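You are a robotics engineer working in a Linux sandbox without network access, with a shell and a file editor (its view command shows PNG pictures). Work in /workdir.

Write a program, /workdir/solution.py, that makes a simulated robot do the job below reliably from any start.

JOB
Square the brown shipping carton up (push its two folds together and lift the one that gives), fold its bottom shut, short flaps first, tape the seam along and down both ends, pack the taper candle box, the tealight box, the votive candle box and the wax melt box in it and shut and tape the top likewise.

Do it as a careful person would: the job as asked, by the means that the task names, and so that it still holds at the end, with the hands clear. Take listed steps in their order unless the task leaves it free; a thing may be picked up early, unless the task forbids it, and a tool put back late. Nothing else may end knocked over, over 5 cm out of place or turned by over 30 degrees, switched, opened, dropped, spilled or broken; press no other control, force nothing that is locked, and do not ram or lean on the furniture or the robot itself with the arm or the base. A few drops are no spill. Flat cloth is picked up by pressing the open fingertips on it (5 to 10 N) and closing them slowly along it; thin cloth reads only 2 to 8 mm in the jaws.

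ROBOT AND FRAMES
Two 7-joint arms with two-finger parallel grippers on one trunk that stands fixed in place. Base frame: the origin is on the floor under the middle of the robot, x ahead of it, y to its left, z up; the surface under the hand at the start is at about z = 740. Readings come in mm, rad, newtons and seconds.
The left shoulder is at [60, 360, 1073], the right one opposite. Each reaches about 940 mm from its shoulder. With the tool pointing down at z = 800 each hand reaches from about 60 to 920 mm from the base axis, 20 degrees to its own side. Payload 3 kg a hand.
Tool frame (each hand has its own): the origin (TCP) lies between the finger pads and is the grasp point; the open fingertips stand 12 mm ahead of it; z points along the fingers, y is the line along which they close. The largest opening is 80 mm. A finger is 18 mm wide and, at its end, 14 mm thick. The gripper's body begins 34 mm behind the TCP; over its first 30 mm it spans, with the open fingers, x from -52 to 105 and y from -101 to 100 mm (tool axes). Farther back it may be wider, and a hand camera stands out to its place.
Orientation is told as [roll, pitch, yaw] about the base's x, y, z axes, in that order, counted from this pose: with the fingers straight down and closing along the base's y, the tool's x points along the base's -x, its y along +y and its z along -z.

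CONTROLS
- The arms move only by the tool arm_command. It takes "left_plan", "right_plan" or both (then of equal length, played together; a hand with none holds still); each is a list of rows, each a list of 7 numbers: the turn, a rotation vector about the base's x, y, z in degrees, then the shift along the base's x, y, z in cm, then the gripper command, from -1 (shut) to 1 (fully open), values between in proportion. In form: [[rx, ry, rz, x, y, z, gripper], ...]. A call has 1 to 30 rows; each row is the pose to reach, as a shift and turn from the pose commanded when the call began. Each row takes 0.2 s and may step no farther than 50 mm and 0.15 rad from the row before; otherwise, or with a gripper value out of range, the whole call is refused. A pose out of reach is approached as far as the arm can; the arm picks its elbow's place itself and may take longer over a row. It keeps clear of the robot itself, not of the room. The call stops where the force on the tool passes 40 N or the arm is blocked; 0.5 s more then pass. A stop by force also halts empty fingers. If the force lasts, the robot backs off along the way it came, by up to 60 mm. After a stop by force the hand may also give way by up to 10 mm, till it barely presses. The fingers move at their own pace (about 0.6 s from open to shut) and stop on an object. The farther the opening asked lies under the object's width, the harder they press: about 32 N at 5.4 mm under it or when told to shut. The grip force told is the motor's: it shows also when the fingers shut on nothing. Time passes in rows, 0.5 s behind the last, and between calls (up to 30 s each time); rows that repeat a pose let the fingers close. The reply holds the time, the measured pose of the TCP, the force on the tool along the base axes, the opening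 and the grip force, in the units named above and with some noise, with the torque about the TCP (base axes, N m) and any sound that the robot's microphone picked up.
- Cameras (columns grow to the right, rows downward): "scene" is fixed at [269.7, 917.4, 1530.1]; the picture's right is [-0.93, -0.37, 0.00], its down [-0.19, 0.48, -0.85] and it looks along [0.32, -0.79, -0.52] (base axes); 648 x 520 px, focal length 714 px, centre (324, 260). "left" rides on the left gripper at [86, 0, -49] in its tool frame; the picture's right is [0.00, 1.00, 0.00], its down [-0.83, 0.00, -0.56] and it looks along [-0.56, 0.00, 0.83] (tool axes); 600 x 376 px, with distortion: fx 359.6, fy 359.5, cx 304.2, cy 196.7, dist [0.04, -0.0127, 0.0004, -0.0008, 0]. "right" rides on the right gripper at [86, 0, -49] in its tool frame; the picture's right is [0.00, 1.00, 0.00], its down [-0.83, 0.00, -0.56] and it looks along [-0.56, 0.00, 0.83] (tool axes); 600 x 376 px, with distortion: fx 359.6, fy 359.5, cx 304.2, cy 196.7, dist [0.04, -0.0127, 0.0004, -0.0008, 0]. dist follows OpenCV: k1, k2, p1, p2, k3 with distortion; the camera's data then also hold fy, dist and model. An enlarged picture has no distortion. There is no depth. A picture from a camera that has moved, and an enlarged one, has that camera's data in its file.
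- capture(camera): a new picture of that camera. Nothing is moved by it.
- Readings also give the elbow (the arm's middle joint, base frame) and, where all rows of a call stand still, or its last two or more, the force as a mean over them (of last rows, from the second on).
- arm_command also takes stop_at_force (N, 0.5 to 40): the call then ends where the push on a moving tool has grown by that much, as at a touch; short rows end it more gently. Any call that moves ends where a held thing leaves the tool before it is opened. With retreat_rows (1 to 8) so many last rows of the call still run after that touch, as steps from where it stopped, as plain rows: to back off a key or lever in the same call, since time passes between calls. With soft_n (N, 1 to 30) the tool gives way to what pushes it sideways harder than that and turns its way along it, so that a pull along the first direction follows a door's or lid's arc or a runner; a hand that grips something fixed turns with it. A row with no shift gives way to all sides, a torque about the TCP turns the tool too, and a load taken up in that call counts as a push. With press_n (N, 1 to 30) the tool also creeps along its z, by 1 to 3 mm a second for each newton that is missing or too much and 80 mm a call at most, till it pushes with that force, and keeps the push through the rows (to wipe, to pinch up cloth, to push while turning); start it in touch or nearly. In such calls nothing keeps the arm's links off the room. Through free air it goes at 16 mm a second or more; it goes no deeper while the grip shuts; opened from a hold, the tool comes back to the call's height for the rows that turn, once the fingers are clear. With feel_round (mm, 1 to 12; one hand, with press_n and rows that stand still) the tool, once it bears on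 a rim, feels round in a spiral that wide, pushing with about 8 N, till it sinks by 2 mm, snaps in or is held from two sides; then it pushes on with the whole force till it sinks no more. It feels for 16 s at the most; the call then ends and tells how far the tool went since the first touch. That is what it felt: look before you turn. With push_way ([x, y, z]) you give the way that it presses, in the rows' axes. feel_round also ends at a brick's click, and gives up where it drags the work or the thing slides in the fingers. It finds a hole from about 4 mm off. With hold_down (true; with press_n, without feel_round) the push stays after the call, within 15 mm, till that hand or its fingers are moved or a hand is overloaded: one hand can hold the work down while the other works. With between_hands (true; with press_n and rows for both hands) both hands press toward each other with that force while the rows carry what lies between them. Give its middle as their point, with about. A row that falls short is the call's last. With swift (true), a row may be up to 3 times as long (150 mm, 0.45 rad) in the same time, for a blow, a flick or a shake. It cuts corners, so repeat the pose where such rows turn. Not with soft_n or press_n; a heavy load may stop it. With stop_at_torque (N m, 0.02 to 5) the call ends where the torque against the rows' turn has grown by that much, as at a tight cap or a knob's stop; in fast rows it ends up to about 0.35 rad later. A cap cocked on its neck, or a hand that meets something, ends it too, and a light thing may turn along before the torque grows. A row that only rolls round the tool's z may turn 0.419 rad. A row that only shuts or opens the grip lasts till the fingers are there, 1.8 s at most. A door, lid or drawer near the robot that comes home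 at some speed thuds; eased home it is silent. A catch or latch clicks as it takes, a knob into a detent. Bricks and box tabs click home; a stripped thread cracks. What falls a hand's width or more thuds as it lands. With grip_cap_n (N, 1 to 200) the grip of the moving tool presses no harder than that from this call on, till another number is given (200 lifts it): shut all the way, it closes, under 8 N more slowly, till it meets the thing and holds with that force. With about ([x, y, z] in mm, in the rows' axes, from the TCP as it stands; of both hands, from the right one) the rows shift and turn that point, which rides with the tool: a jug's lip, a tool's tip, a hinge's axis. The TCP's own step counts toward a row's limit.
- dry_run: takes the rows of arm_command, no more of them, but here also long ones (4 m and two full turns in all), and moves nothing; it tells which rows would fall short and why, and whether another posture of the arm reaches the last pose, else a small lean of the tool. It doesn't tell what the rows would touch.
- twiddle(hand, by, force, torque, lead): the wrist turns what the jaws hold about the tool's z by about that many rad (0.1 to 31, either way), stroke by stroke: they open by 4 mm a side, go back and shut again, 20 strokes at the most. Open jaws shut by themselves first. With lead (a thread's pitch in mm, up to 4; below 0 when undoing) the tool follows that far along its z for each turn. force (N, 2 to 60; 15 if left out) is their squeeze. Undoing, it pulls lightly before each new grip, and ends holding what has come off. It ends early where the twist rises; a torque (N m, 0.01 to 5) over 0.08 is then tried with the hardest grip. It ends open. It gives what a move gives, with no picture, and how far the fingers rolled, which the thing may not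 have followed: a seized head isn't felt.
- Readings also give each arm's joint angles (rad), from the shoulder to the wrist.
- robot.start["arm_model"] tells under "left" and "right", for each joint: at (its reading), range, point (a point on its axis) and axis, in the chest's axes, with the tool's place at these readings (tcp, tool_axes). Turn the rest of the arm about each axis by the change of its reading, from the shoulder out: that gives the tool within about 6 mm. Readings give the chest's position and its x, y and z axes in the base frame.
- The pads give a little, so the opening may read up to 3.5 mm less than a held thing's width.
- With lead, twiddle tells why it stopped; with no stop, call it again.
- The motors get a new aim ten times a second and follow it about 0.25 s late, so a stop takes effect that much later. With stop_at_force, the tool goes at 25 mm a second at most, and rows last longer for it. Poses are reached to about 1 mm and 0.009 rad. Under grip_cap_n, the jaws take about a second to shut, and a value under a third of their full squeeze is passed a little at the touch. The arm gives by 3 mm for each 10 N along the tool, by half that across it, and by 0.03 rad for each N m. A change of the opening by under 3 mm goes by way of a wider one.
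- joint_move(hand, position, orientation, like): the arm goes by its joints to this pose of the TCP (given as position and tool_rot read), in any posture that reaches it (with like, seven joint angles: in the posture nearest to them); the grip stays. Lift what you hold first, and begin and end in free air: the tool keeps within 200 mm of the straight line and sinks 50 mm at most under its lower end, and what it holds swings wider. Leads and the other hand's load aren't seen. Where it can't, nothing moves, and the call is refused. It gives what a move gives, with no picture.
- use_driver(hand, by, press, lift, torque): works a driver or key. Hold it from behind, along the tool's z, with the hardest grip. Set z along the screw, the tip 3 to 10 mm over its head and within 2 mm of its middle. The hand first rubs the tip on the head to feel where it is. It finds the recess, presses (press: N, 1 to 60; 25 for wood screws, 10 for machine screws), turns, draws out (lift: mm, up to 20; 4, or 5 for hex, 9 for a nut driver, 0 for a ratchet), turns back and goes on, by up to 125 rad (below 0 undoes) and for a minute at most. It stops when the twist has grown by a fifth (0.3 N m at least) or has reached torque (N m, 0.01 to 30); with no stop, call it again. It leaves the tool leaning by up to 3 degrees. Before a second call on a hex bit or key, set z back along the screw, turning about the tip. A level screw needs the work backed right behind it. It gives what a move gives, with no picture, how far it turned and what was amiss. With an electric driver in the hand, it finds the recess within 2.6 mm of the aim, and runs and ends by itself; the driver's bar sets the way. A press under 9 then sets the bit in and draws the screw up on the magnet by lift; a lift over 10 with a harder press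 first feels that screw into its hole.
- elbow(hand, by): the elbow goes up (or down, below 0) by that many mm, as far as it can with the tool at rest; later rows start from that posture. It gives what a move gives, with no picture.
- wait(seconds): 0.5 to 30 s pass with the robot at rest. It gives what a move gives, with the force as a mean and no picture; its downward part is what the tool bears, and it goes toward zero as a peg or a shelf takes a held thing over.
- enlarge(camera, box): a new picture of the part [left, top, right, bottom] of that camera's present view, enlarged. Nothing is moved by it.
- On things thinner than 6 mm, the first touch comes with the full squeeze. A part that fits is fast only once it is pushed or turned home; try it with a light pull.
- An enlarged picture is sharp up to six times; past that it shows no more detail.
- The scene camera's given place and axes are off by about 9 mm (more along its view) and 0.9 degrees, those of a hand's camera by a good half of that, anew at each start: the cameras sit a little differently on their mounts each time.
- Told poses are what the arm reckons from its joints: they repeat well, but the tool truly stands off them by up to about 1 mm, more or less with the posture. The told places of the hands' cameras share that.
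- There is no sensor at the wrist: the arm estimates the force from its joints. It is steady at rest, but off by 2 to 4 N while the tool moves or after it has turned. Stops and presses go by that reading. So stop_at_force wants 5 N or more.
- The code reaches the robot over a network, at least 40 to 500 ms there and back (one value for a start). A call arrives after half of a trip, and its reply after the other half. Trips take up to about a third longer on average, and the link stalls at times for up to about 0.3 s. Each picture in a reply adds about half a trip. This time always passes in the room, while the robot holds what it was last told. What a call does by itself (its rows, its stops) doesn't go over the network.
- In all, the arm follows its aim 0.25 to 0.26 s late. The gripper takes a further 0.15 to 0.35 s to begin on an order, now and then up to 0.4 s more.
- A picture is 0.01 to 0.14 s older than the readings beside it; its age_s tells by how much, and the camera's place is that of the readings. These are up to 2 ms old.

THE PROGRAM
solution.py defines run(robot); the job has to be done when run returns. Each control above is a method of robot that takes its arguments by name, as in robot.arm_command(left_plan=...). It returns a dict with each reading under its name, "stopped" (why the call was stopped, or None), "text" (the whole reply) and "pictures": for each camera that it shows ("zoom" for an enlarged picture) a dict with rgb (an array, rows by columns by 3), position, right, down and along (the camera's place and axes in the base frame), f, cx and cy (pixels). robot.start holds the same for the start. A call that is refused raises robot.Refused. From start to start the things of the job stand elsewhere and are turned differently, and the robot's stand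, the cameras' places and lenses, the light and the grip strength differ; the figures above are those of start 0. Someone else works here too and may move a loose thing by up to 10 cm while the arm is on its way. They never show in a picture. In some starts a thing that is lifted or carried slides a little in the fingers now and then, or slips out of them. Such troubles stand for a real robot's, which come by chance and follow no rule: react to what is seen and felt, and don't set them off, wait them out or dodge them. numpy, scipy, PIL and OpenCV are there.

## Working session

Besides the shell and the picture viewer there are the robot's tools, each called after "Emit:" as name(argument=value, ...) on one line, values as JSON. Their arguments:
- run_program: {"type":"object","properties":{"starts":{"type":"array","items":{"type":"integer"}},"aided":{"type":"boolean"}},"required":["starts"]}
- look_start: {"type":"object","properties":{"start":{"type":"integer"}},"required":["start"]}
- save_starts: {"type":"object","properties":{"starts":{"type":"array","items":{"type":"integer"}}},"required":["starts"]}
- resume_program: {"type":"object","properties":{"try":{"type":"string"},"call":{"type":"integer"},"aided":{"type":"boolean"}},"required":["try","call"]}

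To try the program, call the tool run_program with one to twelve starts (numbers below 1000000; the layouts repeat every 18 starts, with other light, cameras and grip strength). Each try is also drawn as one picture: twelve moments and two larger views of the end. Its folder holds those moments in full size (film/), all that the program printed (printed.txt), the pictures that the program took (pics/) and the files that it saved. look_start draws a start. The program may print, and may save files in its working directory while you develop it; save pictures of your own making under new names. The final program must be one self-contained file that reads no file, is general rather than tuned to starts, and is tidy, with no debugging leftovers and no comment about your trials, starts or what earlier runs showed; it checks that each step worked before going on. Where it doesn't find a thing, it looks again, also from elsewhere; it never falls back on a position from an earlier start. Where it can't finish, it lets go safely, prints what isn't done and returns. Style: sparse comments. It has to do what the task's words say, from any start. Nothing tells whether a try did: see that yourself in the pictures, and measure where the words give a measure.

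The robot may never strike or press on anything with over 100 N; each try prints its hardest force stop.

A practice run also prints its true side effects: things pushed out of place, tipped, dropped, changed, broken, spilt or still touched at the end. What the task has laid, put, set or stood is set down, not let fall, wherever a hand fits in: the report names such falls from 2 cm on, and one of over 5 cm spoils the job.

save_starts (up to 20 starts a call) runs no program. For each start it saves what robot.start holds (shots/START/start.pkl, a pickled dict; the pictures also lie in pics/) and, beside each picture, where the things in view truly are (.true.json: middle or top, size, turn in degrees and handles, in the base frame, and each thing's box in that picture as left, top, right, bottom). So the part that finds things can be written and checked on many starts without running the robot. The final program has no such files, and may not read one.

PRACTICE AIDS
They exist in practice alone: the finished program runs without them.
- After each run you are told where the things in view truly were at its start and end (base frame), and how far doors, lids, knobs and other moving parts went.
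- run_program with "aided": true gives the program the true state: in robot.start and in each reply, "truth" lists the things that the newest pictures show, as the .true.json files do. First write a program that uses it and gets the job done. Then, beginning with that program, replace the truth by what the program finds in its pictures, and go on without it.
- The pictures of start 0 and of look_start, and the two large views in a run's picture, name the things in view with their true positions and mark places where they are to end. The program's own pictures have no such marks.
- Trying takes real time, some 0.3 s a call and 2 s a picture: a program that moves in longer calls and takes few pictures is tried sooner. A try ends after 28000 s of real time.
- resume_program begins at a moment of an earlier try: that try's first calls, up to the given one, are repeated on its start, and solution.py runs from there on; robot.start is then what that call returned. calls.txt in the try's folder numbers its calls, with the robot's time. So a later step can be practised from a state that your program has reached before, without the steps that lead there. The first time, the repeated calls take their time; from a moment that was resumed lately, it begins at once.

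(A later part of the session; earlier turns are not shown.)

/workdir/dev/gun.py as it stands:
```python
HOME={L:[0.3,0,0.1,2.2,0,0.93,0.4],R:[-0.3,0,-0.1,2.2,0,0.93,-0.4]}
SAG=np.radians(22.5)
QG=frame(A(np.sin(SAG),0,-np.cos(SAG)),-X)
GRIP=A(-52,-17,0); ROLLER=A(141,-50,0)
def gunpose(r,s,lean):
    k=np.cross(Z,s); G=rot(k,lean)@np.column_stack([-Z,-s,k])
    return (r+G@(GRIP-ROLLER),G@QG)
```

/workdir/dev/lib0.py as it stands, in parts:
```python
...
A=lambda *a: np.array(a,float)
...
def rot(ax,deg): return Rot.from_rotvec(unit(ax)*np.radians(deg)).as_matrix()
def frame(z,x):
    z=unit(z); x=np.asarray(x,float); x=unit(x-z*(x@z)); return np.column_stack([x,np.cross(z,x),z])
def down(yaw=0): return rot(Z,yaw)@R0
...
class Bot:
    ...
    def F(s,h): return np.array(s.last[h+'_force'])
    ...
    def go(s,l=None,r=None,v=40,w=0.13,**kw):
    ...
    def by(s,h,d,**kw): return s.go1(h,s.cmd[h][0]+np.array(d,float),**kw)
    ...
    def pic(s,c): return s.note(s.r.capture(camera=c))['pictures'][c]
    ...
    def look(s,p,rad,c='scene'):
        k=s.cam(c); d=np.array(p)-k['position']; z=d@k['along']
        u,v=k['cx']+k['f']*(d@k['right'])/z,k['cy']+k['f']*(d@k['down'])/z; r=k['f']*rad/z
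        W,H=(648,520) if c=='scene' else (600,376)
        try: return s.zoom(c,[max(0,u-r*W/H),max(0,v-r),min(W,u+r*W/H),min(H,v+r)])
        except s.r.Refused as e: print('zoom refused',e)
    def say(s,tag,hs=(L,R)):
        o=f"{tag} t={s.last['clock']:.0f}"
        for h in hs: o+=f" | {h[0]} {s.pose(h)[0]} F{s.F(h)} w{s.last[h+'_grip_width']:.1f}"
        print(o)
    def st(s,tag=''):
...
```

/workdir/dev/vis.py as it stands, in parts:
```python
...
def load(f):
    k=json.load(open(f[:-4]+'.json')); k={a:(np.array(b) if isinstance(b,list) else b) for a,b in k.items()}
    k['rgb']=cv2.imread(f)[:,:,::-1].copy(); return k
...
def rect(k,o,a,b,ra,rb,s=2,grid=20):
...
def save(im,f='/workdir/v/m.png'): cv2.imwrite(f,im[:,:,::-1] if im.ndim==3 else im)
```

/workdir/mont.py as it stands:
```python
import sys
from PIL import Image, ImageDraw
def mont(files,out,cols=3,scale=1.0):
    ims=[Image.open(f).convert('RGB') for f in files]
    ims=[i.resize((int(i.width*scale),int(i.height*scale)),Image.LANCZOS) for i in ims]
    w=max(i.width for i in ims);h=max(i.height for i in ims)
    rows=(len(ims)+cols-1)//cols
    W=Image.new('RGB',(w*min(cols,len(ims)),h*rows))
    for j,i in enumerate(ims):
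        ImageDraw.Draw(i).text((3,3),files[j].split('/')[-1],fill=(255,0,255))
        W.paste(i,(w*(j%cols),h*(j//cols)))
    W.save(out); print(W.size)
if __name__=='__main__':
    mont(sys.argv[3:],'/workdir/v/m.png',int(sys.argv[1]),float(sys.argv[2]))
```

Emit:
resume_program(try="027_start4", call=134, aided=true)

```text
start 4: the program ran to its end; ended at 300 s after 19 calls; force stops 0; side effects: order carton back bottom is still touched; order carton front bottom is still touched; order gun is still touched; picture: runs/028_start4/film.png
truly, at the start (base frame, mm): brown shipping carton middle [530.0, 105.0, 742.0], turned -90.0 degrees; taper candle box middle [564.0, -319.0, 753.0], turned 118.0 degrees; brown shipping carton inside top [485.0, 105.0, 828.0], turned -90.0 degrees; tealight box middle [818.0, -17.0, 757.0], turned 93.0 degrees; votive candle box middle [725.0, -66.0, 761.0], turned -173.0 degrees; wax melt box middle [702.0, -293.0, 754.0], turned 58.0 degrees; brown shipping carton left wall middle [530.0, 140.0, 749.0], turned to 2.0 degrees (shut 90.0, open 0.0); brown shipping carton left bottom flap middle [440.0, 140.0, 749.0], turned to 0.0 degrees (shut 90.0, open 0.0); brown shipping carton front bottom flap middle [436.0, 105.0, 742.0], turned to 0.0 degrees (shut 90.0, open 0.0); brown shipping carton left top flap middle [620.0, 140.0, 749.0], turned to 0.0 degrees (shut 90.0, open 0.0); brown shipping carton front top flap middle [624.0, 105.0, 742.0], turned to 0.0 degrees (shut 90.0, open 0.0); brown shipping carton back wall middle [530.0, -65.0, 752.0], turned to 178.0 degrees (shut 90.0, open 0.0); brown shipping carton back bottom flap middle [436.0, -65.0, 752.0], turned to 0.0 degrees (shut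 90.0, open 0.0); red tape gun middle [754.0, 271.0, 769.0], turned -80.0 degrees; brown shipping carton back top flap middle [624.0, -65.0, 752.0], turned to 0.0 degrees (shut 90.0, open 0.0); brown shipping carton right top flap middle [620.0, -100.0, 745.0], turned to -0.0 degrees (shut 90.0, open 0.0)
truly, at the end (base frame, mm): brown shipping carton middle [485.0, 244.0, 876.0], turned 176.0 degrees; taper candle box middle [564.0, -319.0, 753.0], turned 118.0 degrees; brown shipping carton inside top [479.0, 157.0, 921.0], turned 176.0 degrees; tealight box middle [818.0, -17.0, 757.0], turned 93.0 degrees; votive candle box middle [725.0, -66.0, 761.0], turned -173.0 degrees; brown shipping carton left bottom flap middle [557.0, 152.0, 923.0], turned to 90.0 degrees (shut 90.0, open 0.0); brown shipping carton front bottom flap middle [482.0, 201.0, 927.0], turned to 90.2 degrees (shut 90.0, open 0.0); brown shipping carton back bottom flap middle [474.0, 114.0, 927.0], turned to 90.3 degrees (shut 90.0, open 0.0); red tape gun middle [325.0, 167.0, 1082.0], turned 176.0 degrees; brown shipping carton left wall middle [600.0, 148.0, 876.0], turned to 89.4 degrees (shut 90.0, open 0.0); brown shipping carton back wall middle [471.0, 71.0, 876.0], turned to 90.6 degrees (shut 90.0, open 0.0); brown shipping carton right bottom flap middle [400.0, 163.0, 923.0], turned to 90.0 degrees (shut 90.0, open 0.0); brown shipping carton left top flap middle [600.0, 148.0, 786.0], turned to 0.0 degrees (shut 90.0, open 0.0); brown shipping carton right wall middle [357.0, 166.0, 876.0], turned to 89.4 degrees (shut 90.0, open 0.0); brown shipping carton front top flap middle [485.0, 243.0, 783.0], turned to 1.0 degrees (shut 90.0, open 0.0); brown shipping carton right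 top flap middle [357.0, 166.0, 787.0], turned to -0.0 degrees (shut 90.0, open 0.0)
truly, parts that move: brown shipping carton left wall turns from 90 (shut) to 0 (open) degrees: 2 at the start, 2 to 89.4 on the way, 89.4 at the end; brown shipping carton left bottom flap turns from 90 (shut) to 0 (open) degrees: 0 at the start, 0 to 90 on the way, 90 at the end; brown shipping carton front bottom flap turns from 90 (shut) to 0 (open) degrees: 0 at the start, 0 to 90.2 on the way, 90.2 at the end; brown shipping carton left top flap turns from 90 (shut) to 0 (open) degrees: 0 at the start, 0 to 0 on the way, 0 at the end; brown shipping carton front top flap turns from 90 (shut) to 0 (open) degrees: 0 at the start, 0 to 1.5 on the way, 1 at the end; brown shipping carton back wall turns from 90 (shut) to 0 (open) degrees: 178 at the start, 90.6 to 178 on the way, 90.6 at the end; brown shipping carton back bottom flap turns from 90 (shut) to 0 (open) degrees: 0 at the start, 0 to 90.3 on the way, 90.3 at the end; brown shipping carton back top flap turns from 90 (shut) to 0 (open) degrees: 0 at the start, 0 to 0 on the way, 0 at the end
-142 -55 0 [ 4.7 -3.5 -0.4] [ 4.7 -1.1 -5.5]    C[485, 244, 876]y176t90 kb=90 kw=91 fb=90 ft=1 in[479, 157, 921]y176 lb=90 lt=0 lw=89 rb=90 rt=0 rw=89 gun[286, 171, 1013]y179t90
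-136 -55 0 [ 4.7 -3.3 -1. ] [ 3.9 -1.4 -6. ]    gun[292, 171, 1012]y-164t90
-132 -55 0 [ 1.9 -3.4 -2.3] [ 4.6  2.8 -3.5]    gun[294, 170, 1013]y-177t90
-128 -55 0 [ 0.4 -3.8 -1.1] [ 4.9  6.8 -3.9]    gun[297, 170, 1012]y-176t90
-128 -25 0 [ 0.7 -3.1 -1.4] [ 6.3  3.9 -5.5]    gun[297, 170, 1042]y178t90
-128 0 0 [ 1.1 -3.2 -1. ] [ 4.9  5.7 -6.1]    gun[297, 170, 1068]y-180t90
   !! ['heard: rip']
-126 8 0 [ 2.7 -2.7  1.2] [ 5.6  1.3 -6.4]    gun[301, 169, 1076]y-172t90
-120 11 0 [ 0.8 -3.1  1.8] [ 3.8  5.7 -4.9]    gun[306, 169, 1079]y-175t90
   !! ['heard: rip']
-100 11 0 [-1.1 -3.5  4.9] [ 1.6  9.4 -6. ]    gun[319, 168, 1081]y177t90
   !! ['left hand out of reach, approached as far as the arm can: row 3 (row 3: the arm would meet the other arm; short by 5.0 mm and 0.0 rad)']
   off left [-25.    1.5   1.1] 0.032
-70 11 0 [-0.9 -3.7  6.4] [ 3.   9.1 -6.3]    gun[324, 167, 1082]y177t90
   !! ['left hand out of reach, approached as far as the arm can: row 2 (row 2: the arm would meet the other arm; short by 7.0 mm and 0.0 rad)']
   off left [-24.4   1.3 -27.6] 0.031
-70 40 0 [-1.1 -3.1  3.6] [ 2.6  7.1 -6.7]    gun[325, 167, 1082]y176t90
```

```bash
cd /workdir; python3 mont.py 3 0.66 $(ls runs/028_start4/pics/*zoom.png | tail -6)
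```

```text
(1281, 686)
```

View /workdir/v/m.png

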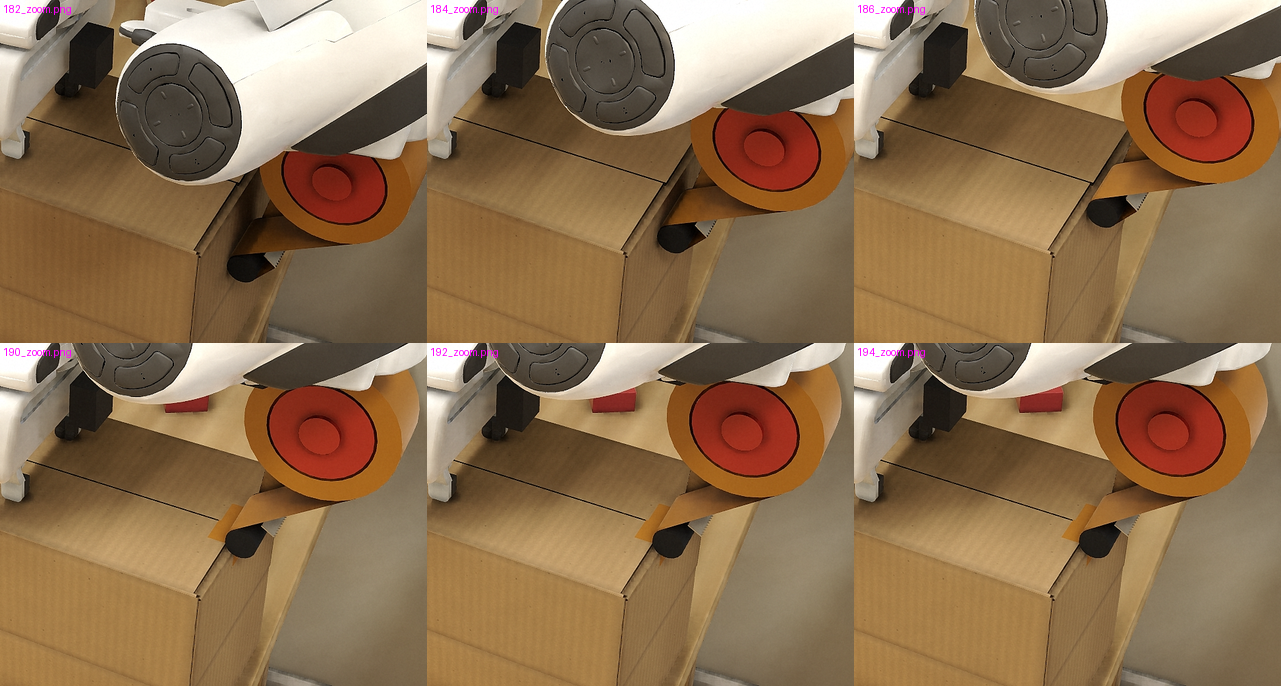

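```bash
cd /workdir; tail -3 runs/028_start4/calls.txt
cat > dev/t2.py <<'EOF'
def run(robot):
    b=Bot(robot)
    m=A(478,157.5,926.5); s=rot(Z,-4.2)@X
    def to(x,z,lean=0,v=4,pic=False):
        b.go(l=gunpose(m+s*x+Z*z,s,lean),v=v,w=.04); print(x,z,lean,b.F(L),np.array(b.last['left_moment'])*10,end=''); 
        if pic: b.look(m-s*100,100)
        b.st()
    b.pic('scene')
    to(-125,14); to(-125,40,pic=True); to(-125,90,pic=True)
    b.by(L,Y*200+X*50,v=10); b.say('away',[L]); b.look(m-s*100,100)
    b.by(R,Z*70,v=8); b.st(); b.look(m-s*100,130)
    Q=rot(Y,-15)@down(0)
    b.go(r=[(A(400,50,1100),down(90)),(A(300,130,1000),Q)]); b.pic(R); b.st()
    b.by(L,Y*100+X*200,v=30); b.look(m-s*100,100)
    print([t for n,t in b.now.items() if 'tape' in n and 'box' not in n])
EOF
./b dev/gun.py dev/t2.py
```

```text
151 298.6 s enlarge
152 299.8 s arm_command
153 299.9 s enlarge
```

Emit:
resume_program(try="028_start4", call=152, aided=true)

```text
start 4: the program ran to its end; ended at 324 s after 15 calls; force stops 0; side effects: order gun is still touched; picture: runs/029_start4/film.png
truly, at the start (base frame, mm): brown shipping carton middle [530.0, 105.0, 742.0], turned -90.0 degrees; taper candle box middle [564.0, -319.0, 753.0], turned 118.0 degrees; brown shipping carton inside top [485.0, 105.0, 828.0], turned -90.0 degrees; tealight box middle [818.0, -17.0, 757.0], turned 93.0 degrees; votive candle box middle [725.0, -66.0, 761.0], turned -173.0 degrees; wax melt box middle [702.0, -293.0, 754.0], turned 58.0 degrees; brown shipping carton left wall middle [530.0, 140.0, 749.0], turned to 2.0 degrees (shut 90.0, open 0.0); brown shipping carton left bottom flap middle [440.0, 140.0, 749.0], turned to 0.0 degrees (shut 90.0, open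 0.0); brown shipping carton front bottom flap middle [436.0, 105.0, 742.0], turned to 0.0 degrees (shut 90.0, open 0.0); brown shipping carton left top flap middle [620.0, 140.0, 749.0], turned to 0.0 degrees (shut 90.0, open 0.0); brown shipping carton front top flap middle [624.0, 105.0, 742.0], turned to 0.0 degrees (shut 90.0, open 0.0); brown shipping carton back wall middle [530.0, -65.0, 752.0], turned to 178.0 degrees (shut 90.0, open 0.0); brown shipping carton back bottom flap middle [436.0, -65.0, 752.0], turned to 0.0 degrees (shut 90.0, open 0.0); red tape gun middle [754.0, 271.0, 769.0], turned -80.0 degrees; brown shipping carton back top flap middle [624.0, -65.0, 752.0], turned to 0.0 degrees (shut 90.0, open 0.0); brown shipping carton right top flap middle [620.0, -100.0, 745.0], turned to -0.0 degrees (shut 90.0, open 0.0)
truly, at the end (base frame, mm): brown shipping carton middle [485.0, 243.0, 876.0], turned 176.0 degrees; taper candle box middle [564.0, -319.0, 753.0], turned 118.0 degrees; brown shipping carton inside top [479.0, 156.0, 921.0], turned 176.0 degrees; tealight box middle [818.0, -17.0, 757.0], turned 93.0 degrees; votive candle box middle [725.0, -66.0, 761.0], turned -173.0 degrees; wax melt box middle [702.0, -293.0, 754.0], turned 58.0 degrees; red tape gun middle [556.0, 469.0, 1153.0], turned -17.0 degrees; brown shipping carton right bottom flap middle [399.0, 162.0, 925.0], turned to 87.9 degrees (shut 90.0, open 0.0); brown shipping carton right wall middle [356.0, 165.0, 876.0], turned to 89.4 degrees (shut 90.0, open 0.0); brown shipping carton back bottom flap middle [473.0, 104.0, 953.0], turned to 52.9 degrees (shut 90.0, open 0.0); brown shipping carton front bottom flap middle [482.0, 208.0, 953.0], turned to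 52.9 degrees (shut 90.0, open 0.0); brown shipping carton back wall middle [471.0, 70.0, 876.0], turned to 90.6 degrees (shut 90.0, open 0.0); brown shipping carton right top flap middle [356.0, 165.0, 787.0], turned to -0.0 degrees (shut 90.0, open 0.0); brown shipping carton left bottom flap middle [556.0, 151.0, 925.0], turned to 87.9 degrees (shut 90.0, open 0.0); brown shipping carton back top flap middle [471.0, 71.0, 783.0], turned to 1.4 degrees (shut 90.0, open 0.0); brown shipping carton front top flap middle [485.0, 242.0, 783.0], turned to 0.8 degrees (shut 90.0, open 0.0)
truly, parts that move: brown shipping carton left wall turns from 90 (shut) to 0 (open) degrees: 2 at the start, 2 to 89.4 on the way, 89.4 at the end; brown shipping carton left bottom flap turns from 90 (shut) to 0 (open) degrees: 0 at the start, 0 to 90 on the way, 87.9 at the end; brown shipping carton front bottom flap turns from 90 (shut) to 0 (open) degrees: 0 at the start, 0 to 90.2 on the way, 52.9 at the end; brown shipping carton left top flap turns from 90 (shut) to 0 (open) degrees: 0 at the start, 0 to 0 on the way, 0 at the end; brown shipping carton front top flap turns from 90 (shut) to 0 (open) degrees: 0 at the start, 0 to 1.1 on the way, 0.8 at the end; brown shipping carton back wall turns from 90 (shut) to 0 (open) degrees: 178 at the start, 90.6 to 178 on the way, 90.6 at the end; brown shipping carton back bottom flap turns from 90 (shut) to 0 (open) degrees: 0 at the start, 0 to 90.3 on the way, 52.9 at the end; brown shipping carton back top flap turns from 90 (shut) to 0 (open) degrees: 0 at the start, 0 to 1.4 on the way, 1.4 at the end
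-125 14 0 [ 2.9 -3.  -0.8] [ 6.2  2.7 -5.7]    C[485, 244, 876]y176t90 kb=90 kw=91 fb=90 ft=1 in[479, 157, 921]y176 lb=90 lt=0 lw=89 rb=90 rt=0 rw=89 gun[303, 170, 1078]y-169t90
-125 40 0 [ 5.2 -3.1 -1.3] [ 5.9 -1.9 -7.6]    gun[306, 169, 1103]y-22t91
-125 90 0 [ 4.4 -3.  -0.6] [ 5.8 -1.1 -4.7]    gun[306, 169, 1153]y-22t91
   !! ['heard: snap']
away t=313 | l [ 371.6  368.9 1208.3] F[ 5.  -3.2 -1.7] w21.8
   !! ['heard: rip']
   off right [-0.4 -2.2 -7.9] 0.006
    C[485, 243, 876]y176t90 kb=53 fb=53 in[479, 156, 921]y176 lb=88 rb=88 gun[357, 369, 1153]y-22t91
    kt=1
[{'name': 'red tape gun', 'centre': [557.0, 469.0, 1152.0], 'size': [307.0, 125.0, 58.0], 'yaw': -17.0, 'tilt': 90, 'foot_top_z': [997.0, 1308.0], 'handles': [[571.0, 469.0, 1246.0]]}]
```

```bash
cd /workdir; python3 mont.py 3 0.66 $(ls runs/029_start4/pics/*.png | tail -6)
```

```text
(1281, 686)
```

View /workdir/v/m.png

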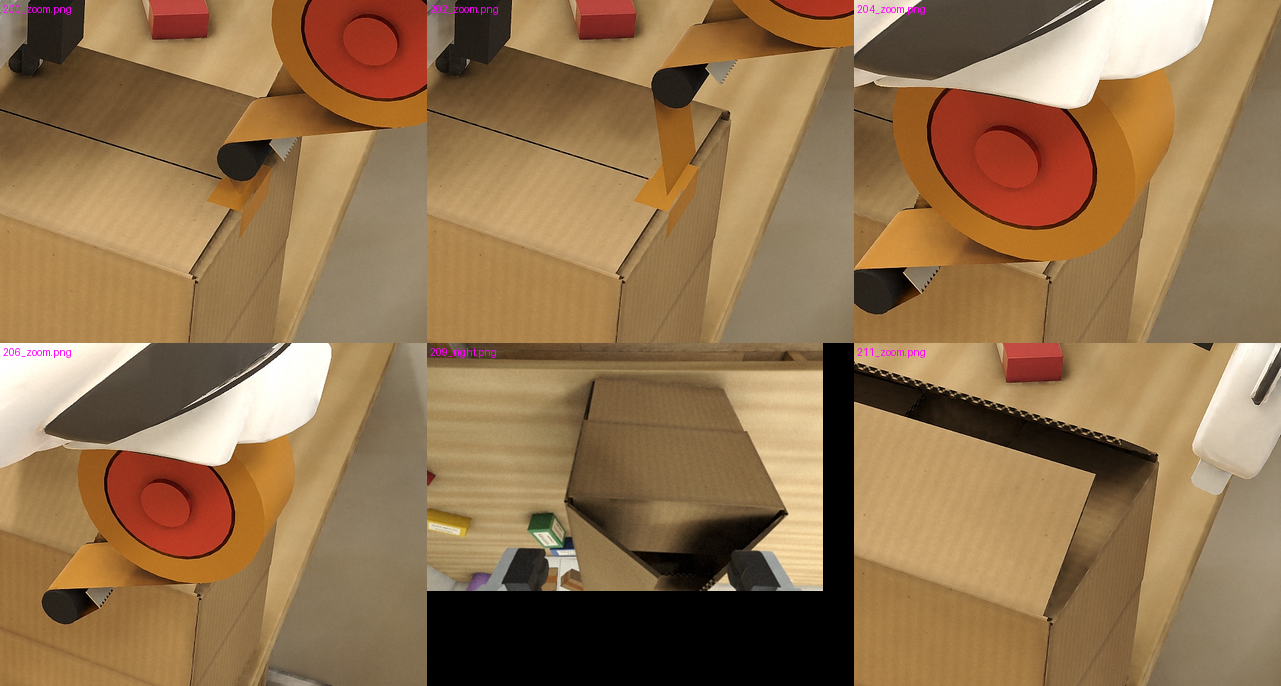

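```bash
cd /workdir
cat > dev/t2.py <<'EOF'
def run(robot):
    b=Bot(robot)
    m=A(478,157.5,926.5); s=rot(Z,-4.2)@X
    def to(x,z,lean=0,v=4,pic=False):
        b.go(l=gunpose(m+s*x+Z*z,s,lean),v=v,w=.06); print(x,z,lean,b.F(L))
        if pic: b.pic(R)
    b.by(R,Z*80,v=8); Q=rot(np.cross(Z,s),40)@down(177); p=m+s*100-Q@A(9,0,12)
    b.go(r=(p+Z*70,Q)); b.go(r=p-Z*4,v=5); b.pic('scene'); b.st()
    to(-150,40,0,20); to(-112,20,10,20); to(-112,14,10); to(-112,13,10); to(-112,12,10); to(-112,11,10); to(-100,11,10);to(-88,11,10);to(-76,11,10);to(-64,11,10); to(-40,11,10); to(-20,11,10)
    b.go(r=[p+Z*60,p+Z*80-Y*100]); b.go(r=(A(600,-150,1100),down(100))); b.go(r=(A(690,0,900),frame(A(-.3,1,-1),A(.3,-1,0)))); b.st()
    to(15,11,10,pic=True); to(15,25,10)
    for l in (30,50,70): to(50,25,l,20)
    for l in (85,75,65,55):
        to(55,25,l,20); to(55,14-10*np.sin(np.radians(l))**2,l)
    to(55,8,45,pic=True); to(90,8,45); to(120,8,45,pic=True); to(131,4,48); to(133,-5,50); to(132,-15,50); to(132,-30,50); to(132,-45,50);to(132,-60,50,pic=True); to(160,-60,50,pic=True)
    b.st()
EOF
./b dev/gun.py dev/t2.py
```

```text
(no output)
```

Emit:
resume_program(try="027_start4", call=134, aided=true)

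```text
start 4: the program ran to its end; ended at 353 s after 47 calls; force stops 0; side effects: order gun is still touched; picture: runs/030_start4/film.png
truly, at the start (base frame, mm): brown shipping carton middle [530.0, 105.0, 742.0], turned -90.0 degrees; taper candle box middle [564.0, -319.0, 753.0], turned 118.0 degrees; brown shipping carton inside top [485.0, 105.0, 828.0], turned -90.0 degrees; tealight box middle [818.0, -17.0, 757.0], turned 93.0 degrees; votive candle box middle [725.0, -66.0, 761.0], turned -173.0 degrees; wax melt box middle [702.0, -293.0, 754.0], turned 58.0 degrees; brown shipping carton left wall middle [530.0, 140.0, 749.0], turned to 2.0 degrees (shut 90.0, open 0.0); brown shipping carton left bottom flap middle [440.0, 140.0, 749.0], turned to 0.0 degrees (shut 90.0, open 0.0); brown shipping carton front bottom flap middle [436.0, 105.0, 742.0], turned to 0.0 degrees (shut 90.0, open 0.0); brown shipping carton left top flap middle [620.0, 140.0, 749.0], turned to 0.0 degrees (shut 90.0, open 0.0); brown shipping carton front top flap middle [624.0, 105.0, 742.0], turned to 0.0 degrees (shut 90.0, open 0.0); brown shipping carton back wall middle [530.0, -65.0, 752.0], turned to 178.0 degrees (shut 90.0, open 0.0); brown shipping carton back bottom flap middle [436.0, -65.0, 752.0], turned to 0.0 degrees (shut 90.0, open 0.0); red tape gun middle [754.0, 271.0, 769.0], turned -80.0 degrees; brown shipping carton back top flap middle [624.0, -65.0, 752.0], turned to 0.0 degrees (shut 90.0, open 0.0); brown shipping carton right top flap middle [620.0, -100.0, 745.0], turned to -0.0 degrees (shut 90.0, open 0.0)
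truly, at the end (base frame, mm): brown shipping carton middle [471.0, 247.0, 876.0], turned 176.0 degrees; brown shipping carton inside top [465.0, 160.0, 921.0], turned 176.0 degrees; tealight box middle [818.0, -17.0, 757.0], turned 93.0 degrees; votive candle box middle [725.0, -66.0, 761.0], turned -173.0 degrees; wax melt box middle [702.0, -293.0, 754.0], turned 58.0 degrees; red tape gun middle [713.0, 139.0, 996.0], turned 176.0 degrees; brown shipping carton left wall middle [586.0, 152.0, 876.0], turned to 89.4 degrees (shut 90.0, open 0.0); brown shipping carton left bottom flap middle [543.0, 155.0, 923.0], turned to 90.0 degrees (shut 90.0, open 0.0); brown shipping carton left top flap middle [586.0, 152.0, 787.0], turned to 0.0 degrees (shut 90.0, open 0.0); brown shipping carton back wall middle [458.0, 74.0, 876.0], turned to 90.6 degrees (shut 90.0, open 0.0); brown shipping carton back bottom flap middle [461.0, 117.0, 927.0], turned to 90.2 degrees (shut 90.0, open 0.0); brown shipping carton back top flap middle [458.0, 74.0, 783.0], turned to 1.0 degrees (shut 90.0, open 0.0); brown shipping carton front bottom flap middle [468.0, 204.0, 927.0], turned to 90.3 degrees (shut 90.0, open 0.0); carton leaflet middle [1019.0, 20.0, 873.0], turned -90.0 degrees; brown shipping carton right bottom flap middle [386.0, 165.0, 923.0], turned to 90.0 degrees (shut 90.0, open 0.0); brown shipping carton front top flap middle [471.0, 246.0, 783.0], turned to 0.6 degrees (shut 90.0, open 0.0)
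truly, parts that move: brown shipping carton left wall turns from 90 (shut) to 0 (open) degrees: 2 at the start, 2 to 89.4 on the way, 89.4 at the end; brown shipping carton left bottom flap turns from 90 (shut) to 0 (open) degrees: 0 at the start, 0 to 90 on the way, 90 at the end; brown shipping carton front bottom flap turns from 90 (shut) to 0 (open) degrees: 0 at the start, 0 to 90.3 on the way, 90.3 at the end; brown shipping carton left top flap turns from 90 (shut) to 0 (open) degrees: 0 at the start, 0 to 0 on the way, 0 at the end; brown shipping carton front top flap turns from 90 (shut) to 0 (open) degrees: 0 at the start, -0.4 to 1 on the way, 0.6 at the end; brown shipping carton back wall turns from 90 (shut) to 0 (open) degrees: 178 at the start, 90.6 to 178 on the way, 90.6 at the end; brown shipping carton back bottom flap turns from 90 (shut) to 0 (open) degrees: 0 at the start, 0 to 90.3 on the way, 90.2 at the end; brown shipping carton back top flap turns from 90 (shut) to 0 (open) degrees: 0 at the start, 0 to 2.2 on the way, 1 at the end

   !! ['heard: rip']
-20 11 10 [ 3.1 -3.7 13.4]
   !! ['right hand out of reach, approached as far as the arm can: row 1 (row 1: the arm is stretched; short by 19.0 mm and 0.0 rad)']
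   off right [ -1.3  98.8 -74.7] 0.003
    C[486, 243, 876]y176t90 fb=90 in[481, 156, 921]y176 gun[433, 160, 1089]y177t90
   !! ['heard: rip']
15 11 10 [ 2.5 -3.5 12.7]
15 25 10 [ 4.3 -4.4 -1.3]
50 25 30 [ 4.4 -3.   0.3]
50 25 50 [ 4.6 -3.7 -0.5]
   !! ['left hand out of reach, approached as far as the arm can: row 4 (row 4: joint 7 at its end (1 is at the shoulder); short by 6.0 mm and 0.035 rad)']
   off left [-17.8   0.9  21.2] 0.152
50 25 70 [ 4.5 -2.6 -0.9]
   !! ['left hand out of reach, approached as far as the arm can: row 1 (row 1: joint 7 at its end (1 is at the shoulder); short by 7.0 mm and 0.035 rad)']
   off left [-39.8   2.4  64.9] 0.387
55 25 85 [ 5.4 -3.6 -0.6]
   !! ['left hand out of reach, approached as far as the arm can: row 2 (row 2: joint 7 at its end (1 is at the shoulder); short by 4.0 mm and 0.017 rad)']
   off left [-39.    2.1  82.1] 0.368
55 4.0759612349389585 85 [ 5.9 -2.8 -1.5]
   !! ['left hand out of reach, approached as far as the arm can: row 1 (row 1: joint 7 at its end (1 is at the shoulder); short by 10.0 mm and 0.052 rad)']
   off left [-27.2   1.6  29.1] 0.192
55 25 75 [ 4.7 -2.8 -1.3]
   !! ['left hand out of reach, approached as far as the arm can: row 2 (row 2: joint 7 at its end (1 is at the shoulder); short by 6.0 mm and 0.017 rad)']
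   off left [-26.9   1.4  47.4] 0.192
55 4.6698729810778055 75 [ 5.4 -3.4  0.2]
   !! ['left hand out of reach, approached as far as the arm can: row 1 (row 1: joint 7 at its end (1 is at the shoulder); short by 10.0 mm and 0.017 rad)']
   off left [-10.    0.   -2.6] 0.018
55 25 65 [ 5.6 -3.3  0.2]
   !! ['left hand out of reach, approached as far as the arm can: row 2 (row 2: joint 7 at its end (1 is at the shoulder); short by 5.0 mm and 0.0 rad)']
   off left [-7.9 -0.1 13.4] 0.016
55 5.786061951567303 65 [ 4.6 -3.2 -0.9]
55 25 55 [ 5.2 -3.3 -0.9]
   !! ['heard: rip']
55 7.289899283371657 55 [ 5.9 -4.   6.6]
55 8 45 [ 5.6 -3.1  5.8]
   !! ['heard: rip, rip']
90 8 45 [ 4.1 -2.3  6.1]
   !! ['heard: rip']
120 8 45 [ 5.  -4.   6.5]
131 4 48 [ 6.1 -4.6  8.8]
133 -5 50 [ 5.7 -2.4  0.1]
132 -15 50 [ 5.5 -3.5 -0.6]
132 -30 50 [ 4.6 -3.  -0.7]
132 -45 50 [ 5.2 -2.9 -1.1]
132 -60 50 [ 4.9 -3.9  0.1]
160 -60 50 [ 4.9 -3.8 -0.8]
    C[471, 247, 876]y176t90 kt=1 in[465, 160, 921]y176 gun[713, 140, 996]y176t90
```

```bash
cd /workdir; cut -c1-130 runs/030_start4/printed.txt | head -30; python3 mont.py 3 0.66 $(ls runs/030_start4/pics/*.png | tail -6)
```

```text
   off right [-0.1 -1.6 -8. ] 0.005
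   !! ['right hand out of reach, approached as far as the arm can: row 5 (row 5: the arm is stretched; short by 6.0 mm and 0.07 ra
   off right [-14.4  -0.6   0.2] 0.176
   off right [-1.  -0.2  7.5] 0.002
    C[488, 244, 879]y176t90 kb=90 kw=91 fb=88 ft=0 in[483, 157, 923]y176 lb=90 lt=0 lw=89 rb=90 rw=89 gun[277, 166, 1012]y61t90
-150 40 0 [ 4.4 -4.2 -1.9]
-112 20 10 [ 3.6 -3.1 -0.1]
   !! ['heard: rip']
-112 14 10 [ 5.6 -4.1  2.9]
-112 13 10 [ 5.3 -4.4  5.8]
-112 12 10 [ 4.7 -4.3  8.5]
-112 11 10 [ 4.9 -4.7 11.9]
-100 11 10 [ 2.5 -3.2 13.7]
   !! ['heard: rip']
-88 11 10 [ 2.7 -3.1 12.2]
-76 11 10 [ 2.8 -3.7 12.8]
   !! ['heard: rip']
-64 11 10 [ 3.5 -3.3 12.4]
   !! ['heard: rip']
-40 11 10 [ 3.1 -2.6 13.4]
   !! ['heard: rip']
-20 11 10 [ 3.1 -3.7 13.4]
   !! ['right hand out of reach, approached as far as the arm can: row 1 (row 1: the arm is stretched; short by 19.0 mm and 0.0 ra
   off right [ -1.3  98.8 -74.7] 0.003
    C[486, 243, 876]y176t90 fb=90 in[481, 156, 921]y176 gun[433, 160, 1089]y177t90
   !! ['heard: rip']
15 11 10 [ 2.5 -3.5 12.7]
15 25 10 [ 4.3 -4.4 -1.3]
50 25 30 [ 4.4 -3.   0.3]
50 25 50 [ 4.6 -3.7 -0.5]
(1281, 686)
```

View /workdir/v/m.png

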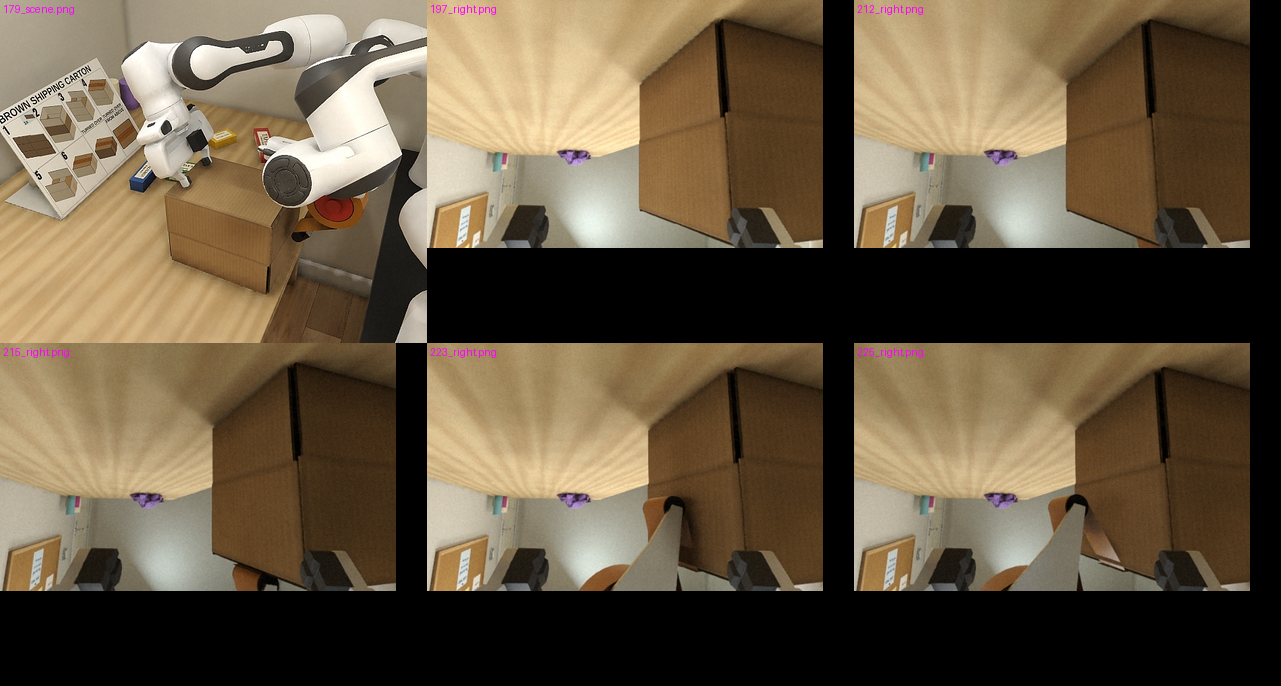

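```bash
cd /workdir
cat > dev/t2.py <<'EOF'
def run(robot):
    b=Bot(robot)
    m=A(478,157.5,926.5); s=rot(Z,-4.2)@X
    def to(x,z,lean=0,v=4,pic=False):
        b.go(l=gunpose(m+s*x+Z*z,s,lean),v=v,w=.06); print(x,z,lean,b.F(L),b.last['left_moment'][1],end=''); b.st()
        if pic: b.look(m-s*100,100)
    b.pic('scene'); b.by(R,-Z*10,v=2); b.say('h',[R])
    for x in (-132,-126,-120,-114): to(x,-40)
    to(-114,-30); to(-114,-20); to(-114,-10); to(-145,-30,pic=True)
    for l in (-10,-20,-30):
        to(-145,-18,l); to(-132,-18,l); to(-124,-18,l)
    to(-150,-18,-10,pic=True)
EOF
./b dev/gun.py dev/t2.py
```

```text
(no output)
```

Emit:
resume_program(try="027_start4", call=134, aided=true)

```text
start 4: the program ran to its end; ended at 308 s after 23 calls; force stops 0; side effects: order carton back bottom is still touched; order carton front bottom is still touched; order gun is still touched; picture: runs/031_start4/film.png
truly, at the start (base frame, mm): brown shipping carton middle [530.0, 105.0, 742.0], turned -90.0 degrees; taper candle box middle [564.0, -319.0, 753.0], turned 118.0 degrees; brown shipping carton inside top [485.0, 105.0, 828.0], turned -90.0 degrees; tealight box middle [818.0, -17.0, 757.0], turned 93.0 degrees; votive candle box middle [725.0, -66.0, 761.0], turned -173.0 degrees; wax melt box middle [702.0, -293.0, 754.0], turned 58.0 degrees; brown shipping carton left wall middle [530.0, 140.0, 749.0], turned to 2.0 degrees (shut 90.0, open 0.0); brown shipping carton left bottom flap middle [440.0, 140.0, 749.0], turned to 0.0 degrees (shut 90.0, open 0.0); brown shipping carton front bottom flap middle [436.0, 105.0, 742.0], turned to 0.0 degrees (shut 90.0, open 0.0); brown shipping carton left top flap middle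 [620.0, 140.0, 749.0], turned to 0.0 degrees (shut 90.0, open 0.0); brown shipping carton front top flap middle [624.0, 105.0, 742.0], turned to 0.0 degrees (shut 90.0, open 0.0); brown shipping carton back wall middle [530.0, -65.0, 752.0], turned to 178.0 degrees (shut 90.0, open 0.0); brown shipping carton back bottom flap middle [436.0, -65.0, 752.0], turned to 0.0 degrees (shut 90.0, open 0.0); red tape gun middle [754.0, 271.0, 769.0], turned -80.0 degrees; brown shipping carton back top flap middle [624.0, -65.0, 752.0], turned to 0.0 degrees (shut 90.0, open 0.0); brown shipping carton right top flap middle [620.0, -100.0, 745.0], turned to -0.0 degrees (shut 90.0, open 0.0)
truly, at the end (base frame, mm): brown shipping carton middle [485.0, 245.0, 876.0], turned 176.0 degrees; taper candle box middle [564.0, -319.0, 753.0], turned 118.0 degrees; brown shipping carton inside top [479.0, 159.0, 921.0], turned 176.0 degrees; tealight box middle [818.0, -17.0, 757.0], turned 93.0 degrees; votive candle box middle [725.0, -66.0, 761.0], turned -173.0 degrees; brown shipping carton left bottom flap middle [557.0, 153.0, 923.0], turned to 90.0 degrees (shut 90.0, open 0.0); brown shipping carton front bottom flap middle [482.0, 202.0, 927.0], turned to 90.3 degrees (shut 90.0, open 0.0); brown shipping carton back bottom flap middle [474.0, 115.0, 927.0], turned to 90.3 degrees (shut 90.0, open 0.0); red tape gun middle [275.0, 177.0, 1038.0], turned 2.0 degrees; brown shipping carton left wall middle [600.0, 150.0, 876.0], turned to 89.4 degrees (shut 90.0, open 0.0); brown shipping carton back wall middle [471.0, 72.0, 876.0], turned to 90.6 degrees (shut 90.0, open 0.0); brown shipping carton right bottom flap middle [400.0, 164.0, 923.0], turned to 90.0 degrees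 (shut 90.0, open 0.0); brown shipping carton left top flap middle [600.0, 150.0, 786.0], turned to 0.0 degrees (shut 90.0, open 0.0); brown shipping carton right wall middle [357.0, 167.0, 876.0], turned to 89.4 degrees (shut 90.0, open 0.0); brown shipping carton front top flap middle [485.0, 244.0, 783.0], turned to 2.0 degrees (shut 90.0, open 0.0); brown shipping carton right top flap middle [357.0, 168.0, 786.0], turned to -0.0 degrees (shut 90.0, open 0.0)
truly, parts that move: brown shipping carton left wall turns from 90 (shut) to 0 (open) degrees: 2 at the start, 2 to 89.4 on the way, 89.4 at the end; brown shipping carton left bottom flap turns from 90 (shut) to 0 (open) degrees: 0 at the start, 0 to 90 on the way, 90 at the end; brown shipping carton front bottom flap turns from 90 (shut) to 0 (open) degrees: 0 at the start, 0 to 90.3 on the way, 90.3 at the end; brown shipping carton left top flap turns from 90 (shut) to 0 (open) degrees: 0 at the start, 0 to 0 on the way, 0 at the end; brown shipping carton front top flap turns from 90 (shut) to 0 (open) degrees: 0 at the start, 0 to 2.1 on the way, 2 at the end; brown shipping carton back wall turns from 90 (shut) to 0 (open) degrees: 178 at the start, 90.6 to 178 on the way, 90.6 at the end; brown shipping carton back bottom flap turns from 90 (shut) to 0 (open) degrees: 0 at the start, 0 to 90.3 on the way, 90.3 at the end; brown shipping carton back top flap turns from 90 (shut) to 0 (open) degrees: 0 at the start, 0 to 0 on the way, 0 at the end
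 rip']
-114 -10 0 [ 0.6 -2.4 -0.8] 0.7    gun[307, 169, 1058]y171t89
   !! ['heard: snap']
-145 -30 0 [ 4.5 -3.5 -2.5] -0.07    gun[282, 171, 1036]y77t90
   !! ['left hand out of reach, approached as far as the arm can: row 5 (row 5: joint 4 at its end (1 is at the shoulder); short by 4.0 mm and 0.017 rad)']
   off left [18.  -1.6 -1. ] 0.097
-145 -18 -10 [ 3.6 -3.5  0.4] -0.23    gun[272, 173, 1037]y2t89
   !! ['left hand out of reach, approached as far as the arm can: row 2 (row 2: joint 4 at its end (1 is at the shoulder); short by 6.0 mm and 0.07 rad)']
   off left [ 5.6 -0.1 -0.5] 0.076
-132 -18 -10 [ 4.1 -3.4 -0.5] -0.13    gun[274, 173, 1037]y1t89
-124 -18 -10 [ 2.6 -3.1 -2.8] 0.49    gun[277, 174, 1038]y3t89
   !! ['left hand out of reach, approached as far as the arm can: row 1 (row 1: joint 4 at its end (1 is at the shoulder); short by 3.0 mm and 0.0 rad)']
   off left [50.7 -1.7 14.2] 0.226
-145 -18 -20 [ 2.2 -3.7 -1.9] 0.38    gun[276, 175, 1037]y2t89
   !! ['left hand out of reach, approached as far as the arm can: row 1 (row 1: joint 4 at its end (1 is at the shoulder); short by 3.0 mm and 0.017 rad)']
   off left [37.4 -0.8 14.8] 0.223
-132 -18 -20 [ 2.1 -3.2 -1.3] 0.39    gun[276, 175, 1038]y2t89
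   !! ['left hand out of reach, approached as far as the arm can: row 1 (row 1: joint 4 at its end (1 is at the shoulder); short by 4.0 mm and 0.017 rad)']
   off left [29.7  0.2 14.3] 0.216
-124 -18 -20 [ 0.8 -2.5 -1. ] 0.58    gun[276, 175, 1038]y3t89
   !! ['left hand out of reach, approached as far as the arm can: row 1 (row 1: joint 4 at its end (1 is at the shoulder); short by 4.0 mm and 0.017 rad)']
   off left [77.9 -3.3 34.5] 0.386
-145 -18 -30 [ 1.7 -3.2 -0.7] 0.6    gun[276, 176, 1038]y4t89
   !! ['left hand out of reach, approached as far as the arm can: row 1 (row 1: joint 4 at its end (1 is at the shoulder); short by 4.0 mm and 0.017 rad)']
   off left [64.5 -2.1 34.5] 0.379
-132 -18 -30 [ 0.9 -3.9 -1.2] 0.64    gun[276, 176, 1038]y5t89
   !! ['left hand out of reach, approached as far as the arm can: row 1 (row 1: joint 4 at its end (1 is at the shoulder); short by 4.0 mm and 0.017 rad)']
   off left [57.  -0.8 34.1] 0.379
-124 -18 -30 [ 1.2 -3.5 -0.9] 0.5    gun[276, 177, 1038]y5t89
   !! ['left hand out of reach, approached as far as the arm can: row 2 (row 2: joint 4 at its end (1 is at the shoulder); short by 6.0 mm and 0.017 rad)']
   off left [23.   1.9  1.1] 0.034
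-150 -18 -10 [ 1.1 -4.2 -0.5] 0.28    gun[275, 177, 1038]y2t89
```

```bash
cd /workdir; cut -c1-130 runs/031_start4/printed.txt | head -14; python3 mont.py 3 0.66 $(ls runs/031_start4/pics/*.png | tail -2)
```

```text
h t=285 | r [527.6 154.8 941.1] F[-1.5 -2.1 29.9] w78.8
-132 -40 0 [ 1.7 -2.4 -1.2] 0.19    C[485, 245, 876]y176t90 kb=90 kw=91 fb=90 ft=2 in[479, 159, 921]y176 lb=90 lt=0 lw=89 rb=90 rt
   !! ['heard: rip']
-126 -40 0 [-0.9 -3.2 -0.7] 0.57    gun[298, 169, 1028]y180t90
-120 -40 0 [ 0.  -2.6 -0.9] 0.55    gun[303, 169, 1028]y177t90
-114 -40 0 [-0.7 -3.8 -0.8] 0.63    gun[306, 169, 1029]y176t90
   !! ['heard: rip']
-114 -30 0 [ 0.4 -3.1 -1.1] 0.7    gun[307, 169, 1038]y172t90
-114 -20 0 [ 1.  -2.3 -0.9] 0.52    gun[307, 169, 1048]y172t89
   !! ['heard: rip']
-114 -10 0 [ 0.6 -2.4 -0.8] 0.7    gun[307, 169, 1058]y171t89
   !! ['heard: snap']
-145 -30 0 [ 4.5 -3.5 -2.5] -0.07    gun[282, 171, 1036]y77t90
   !! ['left hand out of reach, approached as far as the arm can: row 5 (row 5: joint 4 at its end (1 is at the shoulder); short b
(854, 343)
```

View /workdir/v/m.png

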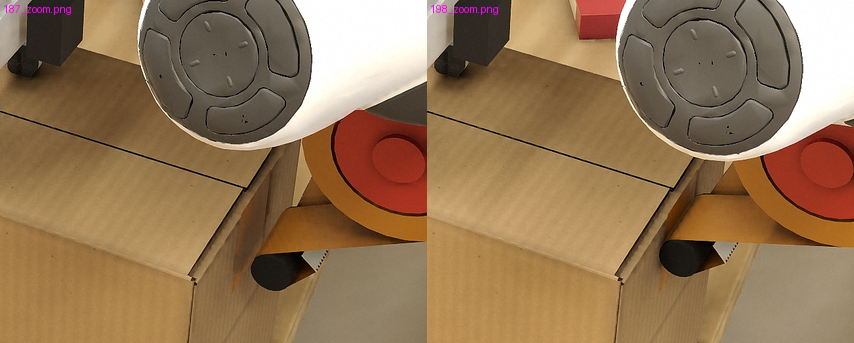

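```bash
cd /workdir
cat > /tmp/top.py <<'EOF'
import sys; sys.path.insert(0,'dev')
from vis import *
ims=[]
for s in range(18):
    k=load(f'shots/{s}/pics/000_scene.png')
    im=rect(k,(0,0,740),(0,-1,0),(-1,0,0),(-700,650),(-1150,-200),s=0.19,grid=0).copy()
    for x in range(300,1101,100):
        for y in range(-600,701,100): cv2.circle(im,(int((700-y)*.19),int((1150-x)*.19)),1 if (x!=500 and y) else 2,(0,0,255),-1)
    cv2.putText(im,str(s),(3,14),0,0.5,(255,0,255),2); ims.append(im)
save(np.vstack([np.hstack(ims[i:i+6]) for i in (0,6,12)]))
EOF
python3 /tmp/top.py
```

```text
(no output)
```

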